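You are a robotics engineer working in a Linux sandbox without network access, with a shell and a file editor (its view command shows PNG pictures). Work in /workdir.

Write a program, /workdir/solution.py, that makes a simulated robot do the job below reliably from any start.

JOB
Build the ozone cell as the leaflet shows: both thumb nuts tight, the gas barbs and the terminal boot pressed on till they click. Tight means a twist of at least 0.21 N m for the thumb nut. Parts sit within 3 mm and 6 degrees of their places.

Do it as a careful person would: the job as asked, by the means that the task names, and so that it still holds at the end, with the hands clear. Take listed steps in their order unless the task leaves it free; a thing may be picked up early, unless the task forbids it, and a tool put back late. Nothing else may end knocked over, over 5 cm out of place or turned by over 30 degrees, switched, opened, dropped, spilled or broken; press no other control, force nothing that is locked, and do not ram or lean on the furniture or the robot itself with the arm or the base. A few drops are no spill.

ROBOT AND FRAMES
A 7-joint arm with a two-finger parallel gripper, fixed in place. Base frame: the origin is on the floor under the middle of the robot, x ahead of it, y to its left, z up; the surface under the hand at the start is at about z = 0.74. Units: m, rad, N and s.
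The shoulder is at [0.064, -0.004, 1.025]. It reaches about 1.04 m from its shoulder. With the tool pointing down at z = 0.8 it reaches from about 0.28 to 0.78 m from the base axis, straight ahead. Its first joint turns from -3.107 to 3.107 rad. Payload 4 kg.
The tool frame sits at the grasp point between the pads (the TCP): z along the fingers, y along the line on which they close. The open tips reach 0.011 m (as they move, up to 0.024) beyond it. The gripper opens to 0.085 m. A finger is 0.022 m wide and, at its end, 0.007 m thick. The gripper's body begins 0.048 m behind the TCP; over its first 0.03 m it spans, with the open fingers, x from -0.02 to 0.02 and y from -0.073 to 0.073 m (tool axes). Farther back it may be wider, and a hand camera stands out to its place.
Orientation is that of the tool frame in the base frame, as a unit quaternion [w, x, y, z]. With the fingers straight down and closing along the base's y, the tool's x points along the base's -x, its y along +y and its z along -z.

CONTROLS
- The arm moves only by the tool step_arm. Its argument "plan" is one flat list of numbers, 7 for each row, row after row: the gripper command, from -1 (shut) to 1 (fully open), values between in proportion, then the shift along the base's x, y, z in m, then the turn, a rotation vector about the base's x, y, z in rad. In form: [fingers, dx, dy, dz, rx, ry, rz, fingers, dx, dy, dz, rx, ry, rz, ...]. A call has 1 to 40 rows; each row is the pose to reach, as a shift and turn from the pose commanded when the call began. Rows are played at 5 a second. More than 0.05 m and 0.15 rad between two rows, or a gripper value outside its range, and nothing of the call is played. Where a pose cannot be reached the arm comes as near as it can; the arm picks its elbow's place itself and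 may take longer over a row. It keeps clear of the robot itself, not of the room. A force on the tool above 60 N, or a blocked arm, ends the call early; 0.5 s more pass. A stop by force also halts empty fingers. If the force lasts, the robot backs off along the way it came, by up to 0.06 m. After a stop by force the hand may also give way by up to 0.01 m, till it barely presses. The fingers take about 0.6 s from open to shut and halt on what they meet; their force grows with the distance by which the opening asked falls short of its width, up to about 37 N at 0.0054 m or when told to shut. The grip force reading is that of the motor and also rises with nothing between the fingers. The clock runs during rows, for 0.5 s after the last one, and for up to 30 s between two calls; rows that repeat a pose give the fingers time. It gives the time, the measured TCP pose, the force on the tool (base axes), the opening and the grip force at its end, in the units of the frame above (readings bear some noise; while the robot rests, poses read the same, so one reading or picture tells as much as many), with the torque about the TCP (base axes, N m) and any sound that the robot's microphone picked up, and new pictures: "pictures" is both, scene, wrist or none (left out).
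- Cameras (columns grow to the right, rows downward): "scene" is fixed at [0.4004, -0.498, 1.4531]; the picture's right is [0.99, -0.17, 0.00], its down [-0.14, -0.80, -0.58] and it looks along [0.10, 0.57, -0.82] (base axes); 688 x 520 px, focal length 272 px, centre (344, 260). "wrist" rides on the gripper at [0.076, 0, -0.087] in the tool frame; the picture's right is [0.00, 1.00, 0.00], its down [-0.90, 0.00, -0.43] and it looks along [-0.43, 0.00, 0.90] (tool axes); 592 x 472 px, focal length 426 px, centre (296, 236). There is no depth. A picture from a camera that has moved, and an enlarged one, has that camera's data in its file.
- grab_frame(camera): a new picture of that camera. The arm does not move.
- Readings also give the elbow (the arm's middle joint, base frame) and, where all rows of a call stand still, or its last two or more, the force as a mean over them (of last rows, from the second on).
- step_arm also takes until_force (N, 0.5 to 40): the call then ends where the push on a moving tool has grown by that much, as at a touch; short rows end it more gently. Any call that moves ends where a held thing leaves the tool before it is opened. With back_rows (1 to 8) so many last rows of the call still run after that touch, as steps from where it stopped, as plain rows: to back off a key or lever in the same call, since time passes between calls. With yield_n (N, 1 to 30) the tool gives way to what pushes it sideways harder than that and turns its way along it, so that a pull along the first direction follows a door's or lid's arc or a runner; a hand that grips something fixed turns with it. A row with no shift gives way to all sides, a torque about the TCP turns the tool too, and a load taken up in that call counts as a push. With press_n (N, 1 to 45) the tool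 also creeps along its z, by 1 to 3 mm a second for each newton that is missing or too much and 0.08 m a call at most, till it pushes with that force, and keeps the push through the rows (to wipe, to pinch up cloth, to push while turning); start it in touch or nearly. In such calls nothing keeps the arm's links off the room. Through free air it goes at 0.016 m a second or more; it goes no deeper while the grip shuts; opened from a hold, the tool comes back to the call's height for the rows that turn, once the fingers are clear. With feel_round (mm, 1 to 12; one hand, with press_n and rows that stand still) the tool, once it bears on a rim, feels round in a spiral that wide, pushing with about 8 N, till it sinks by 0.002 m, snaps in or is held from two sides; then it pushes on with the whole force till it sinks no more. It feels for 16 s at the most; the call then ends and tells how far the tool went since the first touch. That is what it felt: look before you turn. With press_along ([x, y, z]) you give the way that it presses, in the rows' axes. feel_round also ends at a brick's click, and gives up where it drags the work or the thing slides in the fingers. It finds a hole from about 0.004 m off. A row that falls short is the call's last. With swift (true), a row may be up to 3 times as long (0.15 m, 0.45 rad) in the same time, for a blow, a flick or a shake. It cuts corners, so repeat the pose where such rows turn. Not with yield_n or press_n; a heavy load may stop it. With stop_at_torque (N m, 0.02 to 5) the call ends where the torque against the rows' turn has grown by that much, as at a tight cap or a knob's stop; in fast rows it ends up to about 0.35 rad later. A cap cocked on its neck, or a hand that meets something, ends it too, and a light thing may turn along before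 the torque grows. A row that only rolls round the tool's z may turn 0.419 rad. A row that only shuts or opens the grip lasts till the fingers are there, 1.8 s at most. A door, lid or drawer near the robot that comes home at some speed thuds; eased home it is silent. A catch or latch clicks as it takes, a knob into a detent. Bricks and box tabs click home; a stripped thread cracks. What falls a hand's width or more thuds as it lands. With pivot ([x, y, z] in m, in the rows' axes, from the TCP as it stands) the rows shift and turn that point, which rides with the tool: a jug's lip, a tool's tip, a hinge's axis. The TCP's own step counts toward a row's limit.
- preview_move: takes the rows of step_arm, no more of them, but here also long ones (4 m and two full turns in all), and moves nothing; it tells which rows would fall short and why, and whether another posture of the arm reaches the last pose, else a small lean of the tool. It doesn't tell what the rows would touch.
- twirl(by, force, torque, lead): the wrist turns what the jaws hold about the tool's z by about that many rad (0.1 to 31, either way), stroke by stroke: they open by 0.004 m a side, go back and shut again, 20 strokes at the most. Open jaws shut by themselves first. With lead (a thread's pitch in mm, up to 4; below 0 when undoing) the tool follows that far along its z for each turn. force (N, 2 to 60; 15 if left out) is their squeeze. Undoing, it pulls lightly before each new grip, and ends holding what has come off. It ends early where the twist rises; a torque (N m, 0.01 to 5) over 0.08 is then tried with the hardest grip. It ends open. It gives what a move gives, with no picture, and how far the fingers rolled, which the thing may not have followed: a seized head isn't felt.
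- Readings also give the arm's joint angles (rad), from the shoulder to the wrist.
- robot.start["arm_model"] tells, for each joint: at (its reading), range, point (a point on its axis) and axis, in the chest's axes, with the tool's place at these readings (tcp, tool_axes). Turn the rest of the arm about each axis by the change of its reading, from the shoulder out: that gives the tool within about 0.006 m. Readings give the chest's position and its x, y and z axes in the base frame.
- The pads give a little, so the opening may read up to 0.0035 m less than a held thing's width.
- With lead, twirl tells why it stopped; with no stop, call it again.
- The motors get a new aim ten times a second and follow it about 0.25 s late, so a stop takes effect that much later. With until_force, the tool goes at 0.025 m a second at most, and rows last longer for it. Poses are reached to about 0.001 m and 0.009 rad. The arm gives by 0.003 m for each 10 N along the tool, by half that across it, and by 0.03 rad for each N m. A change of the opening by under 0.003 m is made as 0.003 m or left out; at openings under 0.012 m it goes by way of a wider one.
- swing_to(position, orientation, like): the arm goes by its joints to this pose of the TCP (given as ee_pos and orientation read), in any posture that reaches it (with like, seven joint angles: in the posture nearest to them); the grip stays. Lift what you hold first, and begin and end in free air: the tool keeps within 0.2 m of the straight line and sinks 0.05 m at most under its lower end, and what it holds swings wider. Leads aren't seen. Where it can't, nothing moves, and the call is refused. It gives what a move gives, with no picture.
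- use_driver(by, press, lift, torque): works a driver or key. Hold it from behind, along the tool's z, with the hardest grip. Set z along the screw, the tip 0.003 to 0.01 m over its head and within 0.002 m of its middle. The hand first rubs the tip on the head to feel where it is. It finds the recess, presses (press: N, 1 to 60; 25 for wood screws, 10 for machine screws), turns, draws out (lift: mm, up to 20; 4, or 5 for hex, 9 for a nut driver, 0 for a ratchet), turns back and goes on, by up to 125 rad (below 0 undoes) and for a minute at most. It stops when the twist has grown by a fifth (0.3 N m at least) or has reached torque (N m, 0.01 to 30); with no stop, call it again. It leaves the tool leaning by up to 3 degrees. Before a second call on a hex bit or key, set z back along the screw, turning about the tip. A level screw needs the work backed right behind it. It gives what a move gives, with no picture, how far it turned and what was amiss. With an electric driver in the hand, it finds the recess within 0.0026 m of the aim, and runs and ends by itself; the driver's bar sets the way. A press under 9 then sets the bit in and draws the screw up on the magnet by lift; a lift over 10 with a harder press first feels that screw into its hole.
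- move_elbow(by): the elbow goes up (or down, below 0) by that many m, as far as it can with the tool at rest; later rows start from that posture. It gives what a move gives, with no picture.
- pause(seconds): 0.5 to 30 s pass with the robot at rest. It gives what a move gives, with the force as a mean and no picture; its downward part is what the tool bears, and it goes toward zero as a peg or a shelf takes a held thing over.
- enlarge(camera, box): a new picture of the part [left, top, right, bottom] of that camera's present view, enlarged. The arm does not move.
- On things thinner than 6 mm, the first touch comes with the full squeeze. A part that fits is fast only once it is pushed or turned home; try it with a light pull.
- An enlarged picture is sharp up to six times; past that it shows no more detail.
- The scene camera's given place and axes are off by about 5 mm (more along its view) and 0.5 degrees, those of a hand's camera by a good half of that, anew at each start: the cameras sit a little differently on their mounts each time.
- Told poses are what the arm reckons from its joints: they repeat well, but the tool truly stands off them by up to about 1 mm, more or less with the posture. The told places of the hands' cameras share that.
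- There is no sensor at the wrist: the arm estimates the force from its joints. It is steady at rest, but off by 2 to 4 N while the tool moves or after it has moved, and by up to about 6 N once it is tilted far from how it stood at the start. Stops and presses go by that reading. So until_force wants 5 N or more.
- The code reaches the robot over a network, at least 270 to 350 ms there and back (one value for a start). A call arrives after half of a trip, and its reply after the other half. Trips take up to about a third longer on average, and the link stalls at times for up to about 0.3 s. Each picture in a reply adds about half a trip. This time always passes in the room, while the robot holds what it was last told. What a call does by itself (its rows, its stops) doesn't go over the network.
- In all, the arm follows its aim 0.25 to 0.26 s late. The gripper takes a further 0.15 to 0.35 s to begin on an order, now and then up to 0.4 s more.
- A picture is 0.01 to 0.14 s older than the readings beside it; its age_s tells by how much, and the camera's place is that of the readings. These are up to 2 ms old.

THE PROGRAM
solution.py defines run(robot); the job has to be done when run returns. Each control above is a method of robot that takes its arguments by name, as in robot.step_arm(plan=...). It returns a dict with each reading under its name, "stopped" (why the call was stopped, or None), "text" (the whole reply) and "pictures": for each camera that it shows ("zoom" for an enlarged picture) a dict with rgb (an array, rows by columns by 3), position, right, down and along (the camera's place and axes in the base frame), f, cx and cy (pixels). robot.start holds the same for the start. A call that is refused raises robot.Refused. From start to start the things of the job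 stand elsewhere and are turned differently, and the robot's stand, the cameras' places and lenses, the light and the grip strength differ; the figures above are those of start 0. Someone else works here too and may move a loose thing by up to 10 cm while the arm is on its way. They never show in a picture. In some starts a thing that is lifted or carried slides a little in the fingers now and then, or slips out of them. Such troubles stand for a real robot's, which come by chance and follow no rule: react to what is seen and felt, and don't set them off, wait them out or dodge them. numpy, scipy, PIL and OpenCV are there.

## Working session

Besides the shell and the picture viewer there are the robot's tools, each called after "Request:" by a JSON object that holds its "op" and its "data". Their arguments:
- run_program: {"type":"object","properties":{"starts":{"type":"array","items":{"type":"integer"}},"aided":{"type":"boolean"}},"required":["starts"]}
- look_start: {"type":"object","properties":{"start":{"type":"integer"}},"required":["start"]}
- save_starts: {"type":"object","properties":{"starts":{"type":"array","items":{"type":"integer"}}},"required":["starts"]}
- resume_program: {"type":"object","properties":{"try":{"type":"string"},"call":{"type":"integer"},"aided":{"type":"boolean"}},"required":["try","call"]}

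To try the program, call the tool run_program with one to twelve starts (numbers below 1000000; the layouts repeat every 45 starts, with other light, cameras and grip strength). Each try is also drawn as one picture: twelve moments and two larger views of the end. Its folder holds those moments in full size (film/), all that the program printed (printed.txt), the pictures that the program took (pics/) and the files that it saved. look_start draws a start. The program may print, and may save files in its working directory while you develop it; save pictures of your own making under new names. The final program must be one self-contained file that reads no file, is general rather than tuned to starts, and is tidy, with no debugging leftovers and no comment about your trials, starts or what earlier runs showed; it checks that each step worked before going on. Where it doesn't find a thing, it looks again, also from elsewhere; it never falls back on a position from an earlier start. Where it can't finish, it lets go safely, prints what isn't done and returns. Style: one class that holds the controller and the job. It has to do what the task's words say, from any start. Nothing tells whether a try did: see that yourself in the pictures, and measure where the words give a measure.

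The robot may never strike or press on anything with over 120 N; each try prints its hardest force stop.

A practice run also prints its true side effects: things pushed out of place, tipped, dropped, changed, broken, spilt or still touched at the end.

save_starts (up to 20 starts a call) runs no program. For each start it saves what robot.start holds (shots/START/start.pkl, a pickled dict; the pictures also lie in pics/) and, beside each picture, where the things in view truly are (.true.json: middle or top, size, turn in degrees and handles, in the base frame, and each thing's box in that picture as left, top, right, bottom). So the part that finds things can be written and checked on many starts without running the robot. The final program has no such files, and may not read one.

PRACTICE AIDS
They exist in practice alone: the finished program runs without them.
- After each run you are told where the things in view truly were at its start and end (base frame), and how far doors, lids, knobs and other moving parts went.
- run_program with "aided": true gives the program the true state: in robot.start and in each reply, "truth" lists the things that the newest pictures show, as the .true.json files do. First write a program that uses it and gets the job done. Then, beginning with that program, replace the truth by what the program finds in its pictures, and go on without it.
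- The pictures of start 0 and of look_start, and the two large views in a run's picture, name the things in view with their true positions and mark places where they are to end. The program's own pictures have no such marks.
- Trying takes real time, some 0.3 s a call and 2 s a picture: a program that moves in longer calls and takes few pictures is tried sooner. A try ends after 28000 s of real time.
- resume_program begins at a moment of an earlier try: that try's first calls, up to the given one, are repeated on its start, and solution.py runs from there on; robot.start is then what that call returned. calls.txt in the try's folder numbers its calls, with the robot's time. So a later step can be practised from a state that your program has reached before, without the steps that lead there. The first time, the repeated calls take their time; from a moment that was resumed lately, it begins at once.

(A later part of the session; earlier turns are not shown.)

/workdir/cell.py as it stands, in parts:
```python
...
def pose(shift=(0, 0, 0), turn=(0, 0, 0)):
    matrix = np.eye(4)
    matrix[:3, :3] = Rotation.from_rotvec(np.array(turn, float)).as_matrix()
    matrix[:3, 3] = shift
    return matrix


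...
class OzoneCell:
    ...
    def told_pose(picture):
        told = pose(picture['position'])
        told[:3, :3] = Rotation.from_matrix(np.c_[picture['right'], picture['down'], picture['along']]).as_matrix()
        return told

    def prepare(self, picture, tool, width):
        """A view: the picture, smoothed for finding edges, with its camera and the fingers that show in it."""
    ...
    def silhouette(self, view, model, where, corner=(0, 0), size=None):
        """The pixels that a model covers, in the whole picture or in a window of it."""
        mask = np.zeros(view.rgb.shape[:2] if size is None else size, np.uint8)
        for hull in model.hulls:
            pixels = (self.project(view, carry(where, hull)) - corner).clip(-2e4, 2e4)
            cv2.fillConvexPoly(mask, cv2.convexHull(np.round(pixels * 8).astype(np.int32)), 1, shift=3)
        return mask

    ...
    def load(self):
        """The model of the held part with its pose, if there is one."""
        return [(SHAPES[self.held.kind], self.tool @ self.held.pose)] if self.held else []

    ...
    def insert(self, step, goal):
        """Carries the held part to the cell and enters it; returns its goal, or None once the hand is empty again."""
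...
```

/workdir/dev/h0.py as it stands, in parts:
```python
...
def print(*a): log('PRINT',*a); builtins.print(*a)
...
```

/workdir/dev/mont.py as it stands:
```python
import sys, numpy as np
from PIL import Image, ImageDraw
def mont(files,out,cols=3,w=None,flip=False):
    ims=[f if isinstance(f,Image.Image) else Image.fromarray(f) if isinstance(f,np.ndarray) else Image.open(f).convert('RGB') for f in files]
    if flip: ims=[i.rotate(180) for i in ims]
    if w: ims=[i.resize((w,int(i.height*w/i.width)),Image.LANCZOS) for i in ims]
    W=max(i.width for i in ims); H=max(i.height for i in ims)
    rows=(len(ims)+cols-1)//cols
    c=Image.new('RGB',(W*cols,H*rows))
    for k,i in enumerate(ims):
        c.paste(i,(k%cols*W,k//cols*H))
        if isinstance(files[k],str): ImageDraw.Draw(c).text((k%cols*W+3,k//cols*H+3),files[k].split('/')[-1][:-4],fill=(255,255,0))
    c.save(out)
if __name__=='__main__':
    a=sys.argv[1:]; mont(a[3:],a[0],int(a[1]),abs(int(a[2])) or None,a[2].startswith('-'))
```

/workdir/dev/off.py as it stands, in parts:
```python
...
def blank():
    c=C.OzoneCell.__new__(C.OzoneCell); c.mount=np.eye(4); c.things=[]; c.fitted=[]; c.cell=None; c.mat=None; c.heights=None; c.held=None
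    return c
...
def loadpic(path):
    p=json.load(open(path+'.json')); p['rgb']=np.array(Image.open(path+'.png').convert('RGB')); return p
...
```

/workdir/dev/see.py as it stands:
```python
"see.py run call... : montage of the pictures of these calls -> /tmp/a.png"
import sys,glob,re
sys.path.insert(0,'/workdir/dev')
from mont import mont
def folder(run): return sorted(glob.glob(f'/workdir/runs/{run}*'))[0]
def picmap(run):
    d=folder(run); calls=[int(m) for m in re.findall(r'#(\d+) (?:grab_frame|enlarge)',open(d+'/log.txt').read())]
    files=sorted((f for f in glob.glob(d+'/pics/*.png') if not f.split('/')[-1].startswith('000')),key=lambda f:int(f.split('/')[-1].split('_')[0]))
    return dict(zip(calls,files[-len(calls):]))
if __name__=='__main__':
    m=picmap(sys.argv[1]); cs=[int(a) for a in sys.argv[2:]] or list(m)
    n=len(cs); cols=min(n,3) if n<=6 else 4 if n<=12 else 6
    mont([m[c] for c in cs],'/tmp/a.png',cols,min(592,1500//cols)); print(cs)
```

Request:
{"op": "run_program", "data": {"starts": [450,452,454,455,457,459,460,470,472,474,477,480]}}

```text
start 450: the program ran to its end; ended at 46 s after 30 calls; force stops 0; side effects: none; picture: runs/043_start450/film.png
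truly, at the start (base frame, m): cell base middle [0.624, -0.101, 0.819], turned -90.0 degrees; tube seal middle [0.398, 0.15, 0.744], turned 107.0 degrees; tube seal middle [0.336, 0.389, 0.744], turned -118.0 degrees; ceramic tube middle [0.685, -0.247, 0.782], turned 139.0 degrees; cooling disc middle [0.41, 0.392, 0.745], turned 178.0 degrees; cell spacer middle [0.479, 0.152, 0.744], turned 131.0 degrees; cooling disc middle [0.361, 0.298, 0.745], turned 86.0 degrees; cell spacer middle [0.323, -0.111, 0.744], turned -146.0 degrees; cooling disc middle [0.519, 0.298, 0.745], turned 129.0 degrees; cell spacer middle [0.653, 0.06, 0.744], turned -62.0 degrees; cooling disc middle [0.665, 0.355, 0.745], turned -86.0 degrees; cell spacer middle [0.525, 0.452, 0.744], turned -1.0 degrees; cooling disc middle [0.616, 0.216, 0.745], turned 106.0 degrees; cell head middle [0.509, -0.32, 0.75], turned -99.0 degrees; cell fan middle [0.487, -0.478, 0.77], turned -114.0 degrees; thumb nut middle [0.45, 0.061, 0.747], turned 22.0 degrees
truly, at the end (base frame, m): cell base middle [0.624, -0.101, 0.819], turned -90.0 degrees; tube seal middle [0.398, 0.15, 0.744], turned 107.0 degrees; tube seal middle [0.336, 0.389, 0.744], turned -118.0 degrees; ceramic tube middle [0.685, -0.247, 0.782], turned 139.0 degrees; cooling disc middle [0.41, 0.392, 0.745], turned 178.0 degrees; cell spacer middle [0.479, 0.152, 0.744], turned 131.0 degrees; cooling disc middle [0.361, 0.298, 0.745], turned 86.0 degrees; cell spacer middle [0.323, -0.111, 0.744], turned -146.0 degrees; cooling disc middle [0.519, 0.298, 0.745], turned 129.0 degrees; cell spacer middle [0.653, 0.06, 0.744], turned -62.0 degrees; cooling disc middle [0.665, 0.355, 0.745], turned -86.0 degrees; cell spacer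 middle [0.525, 0.452, 0.744], turned -1.0 degrees; cooling disc middle [0.616, 0.216, 0.745], turned 106.0 degrees; cell head middle [0.509, -0.32, 0.75], turned -99.0 degrees; cell fan middle [0.487, -0.478, 0.77], turned -114.0 degrees; thumb nut middle [0.45, 0.061, 0.747], turned 22.0 degrees
The cell is not finished, as the base of the cell is not to be seen. Not done: seal, tube, disc, spacer, disc, spacer, disc, spacer, disc, spacer, disc, seal, head, nut, nut, boot, barb, barb, fan.

start 452: the program ran to its end; ended at 1245 s after 494 calls; force stops 0; side effects: none; picture: runs/043_start452/film.png
truly, at the start (base frame, m): cell base middle [0.453, -0.141, 0.819], turned 178.0 degrees; tube seal middle [0.371, 0.101, 0.744], turned -75.0 degrees; tube seal middle [0.331, -0.004, 0.744], turned 104.0 degrees; ceramic tube middle [0.307, -0.136, 0.782], turned 131.0 degrees; cooling disc middle [0.535, -0.018, 0.745], turned 23.0 degrees; cell spacer middle [0.468, 0.195, 0.744], turned 151.0 degrees; cooling disc middle [0.523, 0.324, 0.745], turned -162.0 degrees; cell spacer middle [0.446, 0.292, 0.744], turned -148.0 degrees; cooling disc middle [0.593, 0.192, 0.745], turned 142.0 degrees; cell spacer middle [0.619, 0.078, 0.744], turned 162.0 degrees; cooling disc middle [0.304, 0.236, 0.745], turned 140.0 degrees; cell spacer middle [0.625, -0.077, 0.744], turned 108.0 degrees; cooling disc middle [0.423, 0.029, 0.745], turned 66.0 degrees; cell head middle [0.501, -0.315, 0.75], turned -101.0 degrees; cell fan middle [0.45, -0.519, 0.77], turned -120.0 degrees; thumb nut middle [0.321, -0.405, 0.747], turned 82.0 degrees
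truly, at the end (base frame, m): cell base middle [0.453, -0.141, 0.819], turned 178.0 degrees; cooling disc middle [0.453, -0.126, 0.774], turned 27.0 degrees; cooling disc middle [0.453, -0.127, 0.845], turned -165.0 degrees; cooling disc middle [0.453, -0.127, 0.792], turned 143.0 degrees; cooling disc middle [0.454, -0.127, 0.827], turned 140.0 degrees; cooling disc middle [0.453, -0.127, 0.809], turned 51.0 degrees; cell head middle [0.454, -0.127, 0.872], turned -2.0 degrees; cell fan middle [0.452, -0.187, 0.791], turned 178.0 degrees; thumb nut middle [0.386, -0.123, 0.884], turned 67.0 degrees; gas barb middle [0.487, -0.128, 0.891], turned 79.0 degrees; thumb nut middle [0.521, -0.129, 0.884], turned 62.0 degrees; gas barb middle [0.421, -0.125, 0.891], turned 94.0 degrees; terminal boot middle [0.454, -0.126, 0.892], turned 102.0 degrees
The cell is built: both nuts are tight, and the boot, the barbs and the fan are home.

start 454: the program ran to its end; ended at 1285 s after 534 calls; force stops 0; side effects: none; picture: runs/043_start454/film.png
truly, at the start (base frame, m): cell base middle [0.635, -0.1, 0.819], turned -90.0 degrees; tube seal middle [0.751, -0.024, 0.744], turned -41.0 degrees; tube seal middle [0.745, -0.163, 0.744], turned 13.0 degrees; ceramic tube middle [0.88, -0.272, 0.782], turned 59.0 degrees; cooling disc middle [0.468, 0.025, 0.745], turned 131.0 degrees; cell spacer middle [0.526, -0.068, 0.744], turned -124.0 degrees; cooling disc middle [0.553, 0.235, 0.745], turned 162.0 degrees; cell spacer middle [0.666, 0.042, 0.744], turned -149.0 degrees; cooling disc middle [0.432, 0.182, 0.745], turned 24.0 degrees; cell spacer middle [0.43, -0.224, 0.744], turned 22.0 degrees; cooling disc middle [0.661, 0.124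, 0.745], turned 37.0 degrees; cell spacer middle [0.743, 0.098, 0.744], turned -18.0 degrees; cooling disc middle [0.692, 0.307, 0.745], turned -106.0 degrees; cell head middle [0.545, -0.344, 0.75], turned -77.0 degrees; cell fan middle [0.446, -0.41, 0.77], turned -80.0 degrees; thumb nut middle [0.421, -0.061, 0.747], turned -67.0 degrees
truly, at the end (base frame, m): cell base middle [0.635, -0.1, 0.819], turned -90.0 degrees; cooling disc middle [0.619, -0.101, 0.774], turned 107.0 degrees; cooling disc middle [0.62, -0.1, 0.809], turned 168.0 degrees; cooling disc middle [0.62, -0.101, 0.845], turned 24.0 degrees; cooling disc middle [0.62, -0.1, 0.792], turned 40.0 degrees; cooling disc middle [0.62, -0.1, 0.827], turned -104.0 degrees; cell head middle [0.621, -0.1, 0.872], turned -90.0 degrees; cell fan middle [0.681, -0.1, 0.791], turned -90.0 degrees; thumb nut middle [0.619, -0.168, 0.884], turned -98.0 degrees; gas barb middle [0.621, -0.067, 0.891], turned 149.0 degrees; thumb nut middle [0.62, -0.032, 0.884], turned 38.0 degrees; gas barb middle [0.62, -0.133, 0.891], turned -165.0 degrees; terminal boot middle [0.62, -0.1, 0.892], turned -165.0 degrees
The cell is built: both nuts are tight, and the boot, the barbs and the fan are home.

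start 455: the program ran to its end; ended at 1347 s after 581 calls; force stops 0; side effects: none; picture: runs/043_start455/film.png
truly, at the start (base frame, m): cell base middle [0.617, 0.071, 0.819], turned 20.0 degrees; tube seal middle [0.367, 0.269, 0.744], turned -107.0 degrees; tube seal middle [0.373, 0.334, 0.744], turned -112.0 degrees; ceramic tube middle [0.368, -0.144, 0.782], turned -155.0 degrees; cooling disc middle [0.375, 0.467, 0.745], turned 51.0 degrees; cell spacer middle [0.449, 0.057, 0.744], turned 144.0 degrees; cooling disc middle [0.751, 0.413, 0.745], turned -121.0 degrees; cell spacer middle [0.509, 0.348, 0.744], turned -102.0 degrees; cooling disc middle [0.522, 0.253, 0.745], turned -112.0 degrees; cell spacer middle [0.491, 0.487, 0.744], turned 58.0 degrees; cooling disc middle [0.68, 0.62, 0.745], turned -88.0 degrees; cell spacer middle [0.462, 0.583, 0.744], turned -113.0 degrees; cooling disc middle [0.686, 0.233, 0.745], turned 100.0 degrees; cell head middle [0.603, -0.376, 0.75], turned -163.0 degrees; cell fan middle [0.423, -0.303, 0.77], turned -106.0 degrees; thumb nut middle [0.457, 0.146, 0.747], turned 157.0 degrees
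truly, at the end (base frame, m): cell base middle [0.617, 0.071, 0.819], turned 20.0 degrees; cooling disc middle [0.622, 0.056, 0.827], turned 42.0 degrees; cooling disc middle [0.621, 0.057, 0.809], turned -154.0 degrees; cooling disc middle [0.622, 0.057, 0.792], turned -126.0 degrees; cooling disc middle [0.622, 0.057, 0.845], turned -176.0 degrees; cooling disc middle [0.621, 0.058, 0.774], turned 86.0 degrees; cell head middle [0.622, 0.057, 0.872], turned -160.0 degrees; cell fan middle [0.602, 0.114, 0.791], turned 19.0 degrees; thumb nut middle [0.686, 0.08, 0.884], turned 175.0 degrees; gas barb middle [0.653, 0.068, 0.891], turned 117.0 degrees; thumb nut middle [0.557, 0.034, 0.884], turned -164.0 degrees; gas barb middle [0.591, 0.046, 0.891], turned 124.0 degrees; terminal boot middle [0.622, 0.057, 0.892], turned 126.0 degrees
The cell is built: both nuts are tight, and the boot, the barbs and the fan are home.

start 457: the program ran to its end; ended at 1390 s after 591 calls; force stops 0; side effects: none; picture: runs/043_start457/film.png
truly, at the start (base frame, m): cell base middle [0.623, 0.101, 0.819], turned -75.0 degrees; tube seal middle [0.4, 0.165, 0.744], turned 91.0 degrees; tube seal middle [0.761, 0.335, 0.744], turned -17.0 degrees; ceramic tube middle [0.673, -0.04, 0.782], turned 178.0 degrees; cooling disc middle [0.708, 0.543, 0.745], turned -167.0 degrees; cell spacer middle [0.368, -0.013, 0.744], turned 170.0 degrees; cooling disc middle [0.411, 0.338, 0.745], turned 96.0 degrees; cell spacer middle [0.429, 0.236, 0.744], turned 96.0 degrees; cooling disc middle [0.656, 0.278, 0.745], turned -178.0 degrees; cell spacer middle [0.462, 0.064, 0.744], turned 139.0 degrees; cooling disc middle [0.585, 0.367, 0.745],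 turned 111.0 degrees; cell spacer middle [0.417, 0.415, 0.744], turned 28.0 degrees; cooling disc middle [0.461, 0.588, 0.745], turned 99.0 degrees; cell head middle [0.534, -0.194, 0.75], turned 87.0 degrees; cell fan middle [0.575, -0.382, 0.77], turned -90.0 degrees; thumb nut middle [0.46, -0.333, 0.747], turned 149.0 degrees
truly, at the end (base frame, m): cell base middle [0.623, 0.101, 0.819], turned -75.0 degrees; cooling disc middle [0.61, 0.097, 0.845], turned 89.0 degrees; cooling disc middle [0.61, 0.098, 0.792], turned 87.0 degrees; cooling disc middle [0.609, 0.097, 0.774], turned -179.0 degrees; cooling disc middle [0.61, 0.097, 0.827], turned 113.0 degrees; cooling disc middle [0.61, 0.098, 0.809], turned 133.0 degrees; cell head middle [0.61, 0.097, 0.872], turned -75.0 degrees; cell fan middle [0.667, 0.113, 0.791], turned -75.0 degrees; thumb nut middle [0.627, 0.031, 0.884], turned 121.0 degrees; gas barb middle [0.601, 0.128, 0.891], turned 153.0 degrees; thumb nut middle [0.591, 0.163, 0.884], turned -127.0 degrees; gas barb middle [0.618, 0.065, 0.891], turned -115.0 degrees; terminal boot middle [0.609, 0.097, 0.892], turned 85.0 degrees
The cell is built: both nuts are tight, and the boot, the barbs and the fan are home.

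start 459: the program ran to its end; ended at 1224 s after 511 calls; force stops 0; side effects: none; picture: runs/043_start459/film.png
truly, at the start (base frame, m): cell base middle [0.609, -0.012, 0.819], turned 138.0 degrees; tube seal middle [0.502, 0.172, 0.744], turned 101.0 degrees; tube seal middle [0.445, 0.156, 0.744], turned -158.0 degrees; ceramic tube middle [0.711, -0.158, 0.782], turned 20.0 degrees; cooling disc middle [0.405, 0.268, 0.745], turned 6.0 degrees; cell spacer middle [0.688, 0.258, 0.744], turned -151.0 degrees; cooling disc middle [0.718, 0.163, 0.745], turned 102.0 degrees; cell spacer middle [0.483, 0.354, 0.744], turned -121.0 degrees; cooling disc middle [0.59, 0.277, 0.745], turned -54.0 degrees; cell spacer middle [0.359, 0.181, 0.744], turned -81.0 degrees; cooling disc middle [0.538, 0.457, 0.745], turned -146.0 degrees; cell spacer middle [0.408, 0.014, 0.744], turned -125.0 degrees; cooling disc middle [0.702, 0.386, 0.745], turned -173.0 degrees; cell head middle [0.504, -0.213, 0.75], turned 173.0 degrees; cell fan middle [0.469, -0.399, 0.77], turned -108.0 degrees; thumb nut middle [0.492, -0.288, 0.747], turned -78.0 degrees
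truly, at the end (base frame, m): cell base middle [0.61, -0.011, 0.819], turned 138.0 degrees; cooling disc middle [0.618, -0.001, 0.792], turned -18.0 degrees; cooling disc middle [0.619, -0.001, 0.774], turned 87.0 degrees; cooling disc middle [0.62, -0.001, 0.809], turned -43.0 degrees; cooling disc middle [0.619, -0.001, 0.845], turned -158.0 degrees; cooling disc middle [0.62, -0.001, 0.827], turned 173.0 degrees; cell head middle [0.621, 0.0, 0.872], turned 138.0 degrees; cell fan middle [0.58, -0.045, 0.791], turned 138.0 degrees; thumb nut middle [0.67, -0.046, 0.884], turned -41.0 degrees; gas barb middle [0.645, -0.023, 0.891], turned -118.0 degrees; thumb nut middle [0.57, 0.045, 0.884], turned -90.0 degrees; gas barb middle [0.596, 0.022, 0.891], turned -138.0 degrees; terminal boot middle [0.62, 0.0, 0.892], turned -147.0 degrees
The cell is built: both nuts are tight, and the boot, the barbs and the fan are home.

start 460: the program ran to its end; ended at 1834 s after 675 calls; force stops 0; side effects: cell barb0 on the floor; picture: runs/043_start460/film.png
truly, at the start (base frame, m): cell base middle [0.541, -0.005, 0.819], turned -98.0 degrees; tube seal middle [0.546, 0.136, 0.744], turned 93.0 degrees; tube seal middle [0.386, 0.053, 0.744], turned 114.0 degrees; ceramic tube middle [0.382, -0.051, 0.782], turned 1.0 degrees; cooling disc middle [0.4, 0.308, 0.745], turned 104.0 degrees; cell spacer middle [0.663, 0.087, 0.744], turned -4.0 degrees; cooling disc middle [0.556, 0.222, 0.745], turned 175.0 degrees; cell spacer middle [0.408, 0.428, 0.744], turned -83.0 degrees; cooling disc middle [0.463, 0.194, 0.745], turned 110.0 degrees; cell spacer middle [0.557, 0.364, 0.744], turned 151.0 degrees; cooling disc middle [0.602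, 0.471, 0.745], turned 20.0 degrees; cell spacer middle [0.304, 0.16, 0.744], turned 137.0 degrees; cooling disc middle [0.652, 0.326, 0.745], turned -125.0 degrees; cell head middle [0.385, -0.306, 0.75], turned 168.0 degrees; cell fan middle [0.398, -0.436, 0.77], turned -102.0 degrees; thumb nut middle [0.515, -0.492, 0.747], turned 133.0 degrees
truly, at the end (base frame, m): cell base middle [0.541, -0.006, 0.819], turned -98.0 degrees; cooling disc middle [0.526, -0.005, 0.792], turned 165.0 degrees; cooling disc middle [0.526, -0.004, 0.774], turned 94.0 degrees; cooling disc middle [0.527, -0.004, 0.845], turned 26.0 degrees; cell head middle [0.527, -0.003, 0.872], turned -98.0 degrees; cell fan middle [0.398, -0.436, 0.77], turned -102.0 degrees; thumb nut middle [0.517, -0.071, 0.884], turned 111.0 degrees; thumb nut middle [0.536, 0.064, 0.884], turned -174.0 degrees; gas barb middle [0.532, 0.029, 0.891], turned 143.0 degrees; terminal boot middle [0.527, -0.004, 0.892], turned -129.0 degrees
The cell is not finished, as the barb could not be taken. Not done: barb, fan.

start 470: the program ran to its end; ended at 1228 s after 483 calls; force stops 0; side effects: none; picture: runs/043_start470/film.png
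truly, at the start (base frame, m): cell base middle [0.541, 0.113, 0.819], turned -92.0 degrees; tube seal middle [0.653, 0.188, 0.744], turned -114.0 degrees; tube seal middle [0.751, 0.233, 0.744], turned 58.0 degrees; ceramic tube middle [0.674, 0.112, 0.782], turned -2.0 degrees; cooling disc middle [0.645, 0.619, 0.745], turned -52.0 degrees; cell spacer middle [0.346, 0.293, 0.744], turned 19.0 degrees; cooling disc middle [0.424, 0.201, 0.745], turned -81.0 degrees; cell spacer middle [0.551, 0.338, 0.744], turned 131.0 degrees; cooling disc middle [0.644, 0.396, 0.745], turned 2.0 degrees; cell spacer middle [0.443, 0.297, 0.744], turned -118.0 degrees; cooling disc middle [0.438, 0.507, 0.745], turned -69.0 degrees; cell spacer middle [0.608, 0.276, 0.744], turned 175.0 degrees; cooling disc middle [0.578, 0.527, 0.745], turned 71.0 degrees; cell head middle [0.449, -0.127, 0.75], turned 74.0 degrees; cell fan middle [0.357, -0.293, 0.77], turned -90.0 degrees; thumb nut middle [0.564, -0.049, 0.747], turned -132.0 degrees
truly, at the end (base frame, m): cell base middle [0.541, 0.113, 0.819], turned -92.0 degrees; cooling disc middle [0.526, 0.114, 0.845], turned -8.0 degrees; cooling disc middle [0.525, 0.113, 0.774], turned -75.0 degrees; cooling disc middle [0.526, 0.114, 0.792], turned 2.0 degrees; cooling disc middle [0.525, 0.113, 0.809], turned 67.0 degrees; cell head middle [0.526, 0.114, 0.872], turned 88.0 degrees; cell fan middle [0.587, 0.112, 0.791], turned -92.0 degrees; thumb nut middle [0.528, 0.181, 0.884], turned -177.0 degrees; gas barb middle [0.526, 0.081, 0.891], turned -135.0 degrees; thumb nut middle [0.524, 0.046, 0.884], turned 60.0 degrees; gas barb middle [0.527, 0.147, 0.891], turned 137.0 degrees; terminal boot middle [0.526,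 0.113, 0.892], turned -122.0 degrees
The cell is built: both nuts are tight, and the boot, the barbs and the fan are home.

start 472: the program ran to its end; ended at 1264 s after 532 calls; force stops 0; side effects: none; picture: runs/043_start472/film.png
truly, at the start (base frame, m): cell base middle [0.554, 0.149, 0.819], turned -166.0 degrees; tube seal middle [0.436, 0.303, 0.744], turned 138.0 degrees; tube seal middle [0.439, -0.076, 0.744], turned -2.0 degrees; ceramic tube middle [0.783, -0.132, 0.782], turned 43.0 degrees; cooling disc middle [0.633, 0.496, 0.745], turned -62.0 degrees; cell spacer middle [0.726, 0.35, 0.744], turned 173.0 degrees; cooling disc middle [0.451, 0.509, 0.745], turned 164.0 degrees; cell spacer middle [0.74, 0.21, 0.744], turned 18.0 degrees; cooling disc middle [0.641, 0.38, 0.745], turned 19.0 degrees; cell spacer middle [0.686, 0.276, 0.744], turned 9.0 degrees; cooling disc middle [0.665, 0.605, 0.745], turned 100.0 degrees; cell spacer middle [0.536, 0.385, 0.744], turned 57.0 degrees; cooling disc middle [0.574, 0.279, 0.745], turned 174.0 degrees; cell head middle [0.512, -0.18, 0.75], turned 18.0 degrees; cell fan middle [0.658, -0.302, 0.77], turned -100.0 degrees; thumb nut middle [0.574, -0.037, 0.747], turned 134.0 degrees
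truly, at the end (base frame, m): cell base middle [0.554, 0.149, 0.819], turned -167.0 degrees; cooling disc middle [0.55, 0.163, 0.809], turned -79.0 degrees; cooling disc middle [0.55, 0.164, 0.845], turned 148.0 degrees; cooling disc middle [0.551, 0.163, 0.792], turned 20.0 degrees; cooling disc middle [0.55, 0.164, 0.827], turned 174.0 degrees; cooling disc middle [0.55, 0.164, 0.774], turned 178.0 degrees; cell head middle [0.55, 0.164, 0.872], turned 13.0 degrees; cell fan middle [0.565, 0.105, 0.791], turned 13.0 degrees; thumb nut middle [0.617, 0.179, 0.884], turned 118.0 degrees; gas barb middle [0.518, 0.156, 0.891], turned -78.0 degrees; thumb nut middle [0.484, 0.148, 0.884], turned 26.0 degrees; gas barb middle [0.582, 0.172, 0.891], turned -78.0 degrees; terminal boot middle [0.551, 0.164, 0.892], turned -91.0 degrees
The cell is built: both nuts are tight, and the boot, the barbs and the fan are home.

start 474: the program ran to its end; ended at 1339 s after 519 calls; force stops 0; side effects: none; picture: runs/043_start474/film.png
truly, at the start (base frame, m): cell base middle [0.679, -0.003, 0.819], turned 85.0 degrees; tube seal middle [0.646, 0.245, 0.744], turned 79.0 degrees; tube seal middle [0.665, 0.479, 0.744], turned -97.0 degrees; ceramic tube middle [0.435, -0.266, 0.782], turned -178.0 degrees; cooling disc middle [0.556, 0.237, 0.745], turned 130.0 degrees; cell spacer middle [0.746, 0.249, 0.744], turned -73.0 degrees; cooling disc middle [0.472, 0.083, 0.745], turned 51.0 degrees; cell spacer middle [0.425, 0.389, 0.744], turned -33.0 degrees; cooling disc middle [0.675, 0.338, 0.745], turned 142.0 degrees; cell spacer middle [0.568, 0.354, 0.744], turned 84.0 degrees; cooling disc middle [0.494, 0.574, 0.745], turned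 -134.0 degrees; cell spacer middle [0.433, 0.284, 0.744], turned -33.0 degrees; cooling disc middle [0.755, 0.49, 0.745], turned 47.0 degrees; cell head middle [0.556, -0.201, 0.75], turned -157.0 degrees; cell fan middle [0.566, -0.397, 0.77], turned -69.0 degrees; thumb nut middle [0.467, -0.361, 0.747], turned 135.0 degrees
truly, at the end (base frame, m): cell base middle [0.679, -0.002, 0.819], turned 85.0 degrees; cooling disc middle [0.694, -0.004, 0.792], turned 132.0 degrees; cooling disc middle [0.694, -0.004, 0.809], turned 66.0 degrees; cooling disc middle [0.695, -0.004, 0.774], turned 132.0 degrees; cooling disc middle [0.694, -0.005, 0.845], turned -4.0 degrees; cooling disc middle [0.695, -0.004, 0.827], turned 42.0 degrees; cell head middle [0.694, -0.004, 0.872], turned -95.0 degrees; cell fan middle [0.635, 0.001, 0.791], turned -95.0 degrees; thumb nut middle [0.688, -0.072, 0.884], turned 42.0 degrees; gas barb middle [0.697, 0.029, 0.891], turned 151.0 degrees; thumb nut middle [0.7, 0.064, 0.884], turned -3.0 degrees; gas barb middle [0.691, -0.037, 0.891], turned -166.0 degrees; terminal boot middle [0.694, -0.004, 0.892], turned 153.0 degrees
The cell is built: both nuts are tight, and the boot, the barbs and the fan are home.

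start 477: the program ran to its end; ended at 1311 s after 538 calls; force stops 0; side effects: none; picture: runs/043_start477/film.png
truly, at the start (base frame, m): cell base middle [0.575, 0.052, 0.819], turned -87.0 degrees; tube seal middle [0.558, -0.105, 0.744], turned -150.0 degrees; tube seal middle [0.454, 0.089, 0.744], turned 179.0 degrees; ceramic tube middle [0.704, -0.366, 0.782], turned 71.0 degrees; cooling disc middle [0.709, 0.266, 0.745], turned 167.0 degrees; cell spacer middle [0.68, 0.488, 0.744], turned 151.0 degrees; cooling disc middle [0.292, 0.365, 0.745], turned 27.0 degrees; cell spacer middle [0.434, 0.17, 0.744], turned 13.0 degrees; cooling disc middle [0.331, 0.179, 0.745], turned -173.0 degrees; cell spacer middle [0.493, 0.345, 0.744], turned 35.0 degrees; cooling disc middle [0.377, 0.321, 0.745], turned 3.0 degrees; cell spacer middle [0.6, 0.232, 0.744], turned 81.0 degrees; cooling disc middle [0.621, 0.397, 0.745], turned -80.0 degrees; cell head middle [0.415, -0.108, 0.75], turned -67.0 degrees; cell fan middle [0.414, -0.306, 0.77], turned -117.0 degrees; thumb nut middle [0.312, -0.104, 0.747], turned 145.0 degrees
truly, at the end (base frame, m): cell base middle [0.575, 0.052, 0.819], turned -87.0 degrees; cooling disc middle [0.559, 0.05, 0.792], turned 165.0 degrees; cooling disc middle [0.56, 0.052, 0.809], turned 26.0 degrees; cooling disc middle [0.56, 0.05, 0.774], turned 171.0 degrees; cooling disc middle [0.56, 0.05, 0.827], turned -11.0 degrees; cooling disc middle [0.56, 0.051, 0.845], turned -92.0 degrees; cell head middle [0.56, 0.051, 0.872], turned 93.0 degrees; cell fan middle [0.621, 0.055, 0.791], turned -87.0 degrees; thumb nut middle [0.556, 0.119, 0.884], turned 150.0 degrees; gas barb middle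 [0.562, 0.018, 0.891], turned -112.0 degrees; thumb nut middle [0.564, -0.017, 0.884], turned -43.0 degrees; gas barb middle [0.558, 0.084, 0.891], turned 142.0 degrees; terminal boot middle [0.56, 0.051, 0.892], turned -105.0 degrees
The cell is built: both nuts are tight, and the boot, the barbs and the fan are home.

start 480: the program ran to its end; ended at 1485 s after 669 calls; force stops 0; side effects: none; picture: runs/043_start480/film.png
truly, at the start (base frame, m): cell base middle [0.61, -0.038, 0.819], turned -81.0 degrees; tube seal middle [0.38, 0.3, 0.744], turned -13.0 degrees; tube seal middle [0.693, 0.106, 0.744], turned -85.0 degrees; ceramic tube middle [0.479, -0.24, 0.782], turned 64.0 degrees; cooling disc middle [0.484, 0.394, 0.745], turned 168.0 degrees; cell spacer middle [0.411, 0.118, 0.744], turned -119.0 degrees; cooling disc middle [0.416, -0.107, 0.745], turned -60.0 degrees; cell spacer middle [0.489, 0.16, 0.744], turned 150.0 degrees; cooling disc middle [0.579, 0.33, 0.745], turned 140.0 degrees; cell spacer middle [0.732, -0.125, 0.744], turned -123.0 degrees; cooling disc middle [0.727, 0.389, 0.745], turned 77.0 degrees; cell spacer middle [0.511, 0.243, 0.744], turned -46.0 degrees; cooling disc middle [0.635, 0.223, 0.745], turned 172.0 degrees; cell head middle [0.39, -0.481, 0.75], turned 123.0 degrees; cell fan middle [0.507, -0.405, 0.77], turned -104.0 degrees; thumb nut middle [0.518, -0.316, 0.747], turned -160.0 degrees
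truly, at the end (base frame, m): cell base middle [0.61, -0.038, 0.819], turned -81.0 degrees; cooling disc middle [0.595, -0.04, 0.809], turned 164.0 degrees; cooling disc middle [0.594, -0.04, 0.774], turned -33.0 degrees; cooling disc middle [0.595, -0.041, 0.792], turned 136.0 degrees; cooling disc middle [0.595, -0.041, 0.827], turned -5.0 degrees; cooling disc middle [0.596, -0.04, 0.845], turned 167.0 degrees; cell head middle [0.596, -0.04, 0.872], turned 99.0 degrees; cell fan middle [0.656, -0.032, 0.791], turned -81.0 degrees; thumb nut middle [0.585, 0.027, 0.884], turned -89.0 degrees; gas barb middle [0.601, -0.073, 0.891], turned 162.0 degrees; thumb nut middle [0.606, -0.108, 0.884], turned 161.0 degrees; gas barb middle [0.591, -0.008, 0.891], turned 95.0 degrees; terminal boot middle [0.596, -0.041, 0.892], turned -156.0 degrees
The cell is built: both nuts are tight, and the boot, the barbs and the fan are home.
```

```bash
cd /workdir; python3 - <<'EOF'
import sys,glob,os
sys.path.insert(0,'/workdir/dev')
from mont import mont
key=lambda f:int(os.path.basename(f).split('_')[0])
fs=sorted(glob.glob('/workdir/runs/043_start450/pics/*_wrist.png'),key=key)
print([key(f) for f in fs]); mont([fs[i] for i in (3,4,5,6,10,11)],'/tmp/a1.png',3,500)
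fs=sorted(glob.glob('/workdir/runs/043_start460/pics/*_wrist.png'),key=key)
print([key(f) for f in fs][55:])
calls=[l.split() for l in open('/workdir/runs/043_start460/calls.txt')]
seg=[];n=0;tw=0
for c in calls:
    if c[3]=='grab_frame': seg.append(f'{n}{"t"*tw}'); n=0;tw=0
    else: n+=1; tw+=c[3]=='twirl'
print(' '.join(seg[11:]))
EOF
```

```text
[0, 3, 5, 8, 10, 12, 15, 17, 20, 23, 25, 27, 30, 32, 35, 37]
[376, 394, 396, 403, 410, 429, 432, 448, 460, 465, 475, 486, 491, 503, 505, 507, 509, 511, 513, 515, 518, 520, 522, 524, 526, 528, 530, 532, 534, 536, 539, 541, 543, 545, 547, 549, 551, 553, 555, 557, 559, 561, 565, 568, 570, 572, 574, 576, 578, 580, 582, 584, 586, 589, 591, 593, 595, 597, 599, 601, 603, 605, 607, 609, 612, 614, 616, 618, 620, 622, 624, 626, 629, 632, 634, 636, 639, 641, 643, 645, 647, 649, 651, 653, 655, 657, 659, 661, 663, 665, 668, 670, 672, 674, 676, 678, 680, 682, 684, 686, 688, 690, 692, 694, 696, 699, 701, 703, 705, 707, 709, 711, 713, 715, 717, 719, 721, 723, 725, 727, 729, 732, 734, 736, 738]
2 6 7 17 6 11 2 8 6 2 6 6 2 8 6 2 6 6 2 6 6 2 6 6 4 8 6 2 6 6 2 6 6 4 8 7 18 10 2 8 11 2 6 6 14ttt 1 6 6 14ttt 2 12 11 3 9 10 4 10 1 1 1 1 1 1 1 1 1 1 1 1 1 1 1 1 1 1 1 1 1 1 1 1 1 1 1 1 2 2 1 1 1 1 1 1 1 1 1 1 1 1 1 1 1 1 1 1 1 1 1 1 1 1 1 1 1 1 2 2 1 1 1 1 1 1 1 1 1 1 1 1 1 1 1 1 1 1 1 1 1 1 1 1 1 1 1 1 1 1 1 1 1 1 1 1 1 1 1 1 1 1 1 1 1 1 1 1 1 1 1
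```

View /tmp/a1.png

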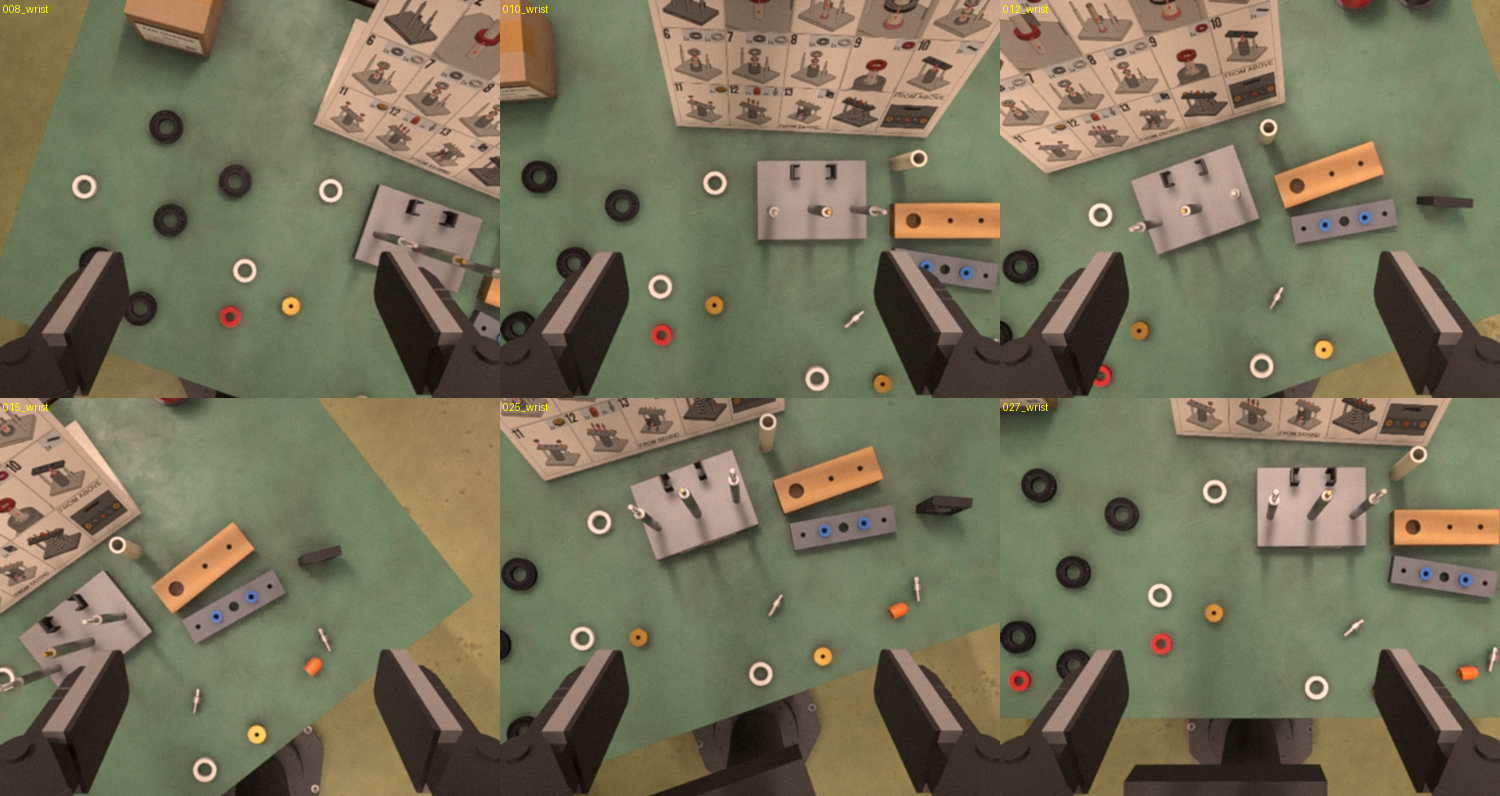

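```bash
cd /workdir/dev; ls ../shots | wc -l; cat > t_cast.py <<'EOF'
from off import *
import os
def tint(rgb):
    logs=np.log(cv2.GaussianBlur(rgb.astype(np.float32),(0,0),0.8)+8); return logs[...,[0,2,1]]-logs[...,1:2]*np.float32([1,1,0])
def mode(t):
    H,ex,ey=np.histogram2d(t[:,0],t[:,1],bins=100,range=[[-.8,.7],[-.8,.7]]); H=cv2.GaussianBlur(H,(0,0),1.5); i,j=np.unravel_index(H.argmax(),H.shape); m=np.array([ex[i],ey[j]])+.0075
    return np.median(t[np.linalg.norm(t[:,:2]-m,axis=1)<0.08],axis=0)
c=blank(); on=pose((0.076,0,-0.087)); on[:3,:3]=np.c_[(0,1,0),(-0.9047,0,-0.426),(-0.426,0,0.9047)]
R={}
for d in sorted(glob.glob('/workdir/runs/0[234]*_start*'),reverse=True):
    s=int(d.split('start')[1].split('_')[0]) if d.split('start')[1].split('_')[0].isdigit() else None
    if s is None or s in R: continue
    fs=sorted(glob.glob(d+'/pics/*_wrist.png'),key=lambda f:int(os.path.basename(f).split('_')[0]))[1:8]
    if len(fs)<7 or abs(json.load(open(fs[0][:-3]+'json'))['position'][2]-1.35)>0.01: continue
    T=[];F=[];G=[]
    for f in fs:
        p=loadpic(f[:-4]); tool=c.told_pose(p)@inv(on); v=c.prepare(p,tool,0.085); t=tint(v.rgb)
        fing=cv2.erode(c.silhouette(v,*v.screens[0]),np.ones((15,15)))>0
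        T.append(t[~fing][::7]); F.append(t[fing]); r,b=t[...,0],t[...,1]; G.append(((r<-0.1)&(r+b<-0.17)&(b>r-0.12)&(b<0.05)).mean())
    F=np.vstack(F); R[s]=(mode(np.vstack(T)),np.median(F[F[:,2]>np.percentile(F[:,2],92)],axis=0),np.median(F,axis=0),np.mean(G),np.array([mode(t) for t in T]))
pickle.dump(R,open('/tmp/cast.pkl','wb'))
for s,r in sorted(R.items(),key=lambda x:x[1][3])[:12]+sorted(R.items(),key=lambda x:x[1][0][0])[:3]+sorted(R.items(),key=lambda x:-x[1][0][1])[:3]: print(s,'mat',r[0],'tips',r[1],'rel',(r[1]-r[0])[:2],'green share %.2f'%r[3])
A=np.array([np.r_[r[0],(r[1]-r[0])[:2],(r[2]-r[0])[:2]] for r in R.values()]); print(len(A)); print(A.min(0),A.max(0),A.mean(0),A.std(0),sep='\n')
EOF
python3 t_cast.py
```

```text
20
450 mat [-0.08 -0.25  4.91] tips [ 0.17 -0.1   4.98] rel [0.25 0.15] green share 0.00
454 mat [-0.11 -0.25  5.15] tips [ 0.11 -0.11  5.21] rel [0.22 0.14] green share 0.10
196 mat [-0.12 -0.24  5.18] tips [ 0.09 -0.11  5.26] rel [0.21 0.14] green share 0.25
27 mat [-0.14 -0.25  5.06] tips [ 0.09 -0.1   5.17] rel [0.23 0.14] green share 0.36
60 mat [-0.15 -0.25  5.05] tips [ 0.09 -0.1   5.13] rel [0.24 0.15] green share 0.37
40 mat [-0.16 -0.26  5.01] tips [ 0.07 -0.11  5.06] rel [0.23 0.15] green share 0.41
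42 mat [-0.2  -0.22  5.16] tips [ 0.01 -0.08  5.24] rel [0.22 0.14] green share 0.43
53 mat [-0.17 -0.22  5.08] tips [ 0.06 -0.06  5.1 ] rel [0.22 0.15] green share 0.43
94 mat [-0.27 -0.18  4.98] tips [-0.02 -0.04  5.09] rel [0.25 0.14] green share 0.44
98 mat [-0.17 -0.21  5.04] tips [ 0.05 -0.08  5.1 ] rel [0.23 0.14] green share 0.44
4 mat [-0.28 -0.07  5.18] tips [-0.05  0.05  5.24] rel [0.23 0.12] green share 0.44
96 mat [-0.16 -0.22  4.91] tips [ 0.08 -0.07  4.97] rel [0.24 0.15] green share 0.45
459 mat [-0.28 -0.1   5.15] tips [-0.04  0.03  5.24] rel [0.25 0.13] green share 0.50
4 mat [-0.28 -0.07  5.18] tips [-0.05  0.05  5.24] rel [0.23 0.12] green share 0.44
95 mat [-0.28 -0.17  4.95] tips [-0.03 -0.02  5.05] rel [0.25 0.15] green share 0.48
4 mat [-0.28 -0.07  5.18] tips [-0.05  0.05  5.24] rel [0.23 0.12] green share 0.44
7 mat [-0.27 -0.09  5.  ] tips [-0.03  0.04  5.11] rel [0.24 0.12] green share 0.49
459 mat [-0.28 -0.1   5.15] tips [-0.04  0.03  5.24] rel [0.25 0.13] green share 0.50
89
[-0.28 -0.26  4.85  0.19 -0.01  0.21  0.08]
[-0.08 -0.07  5.27  0.25  0.16  0.25  0.12]
[-0.21 -0.18  5.08  0.23  0.14  0.24  0.1 ]
[0.04 0.04 0.09 0.01 0.02 0.01 0.01]
```

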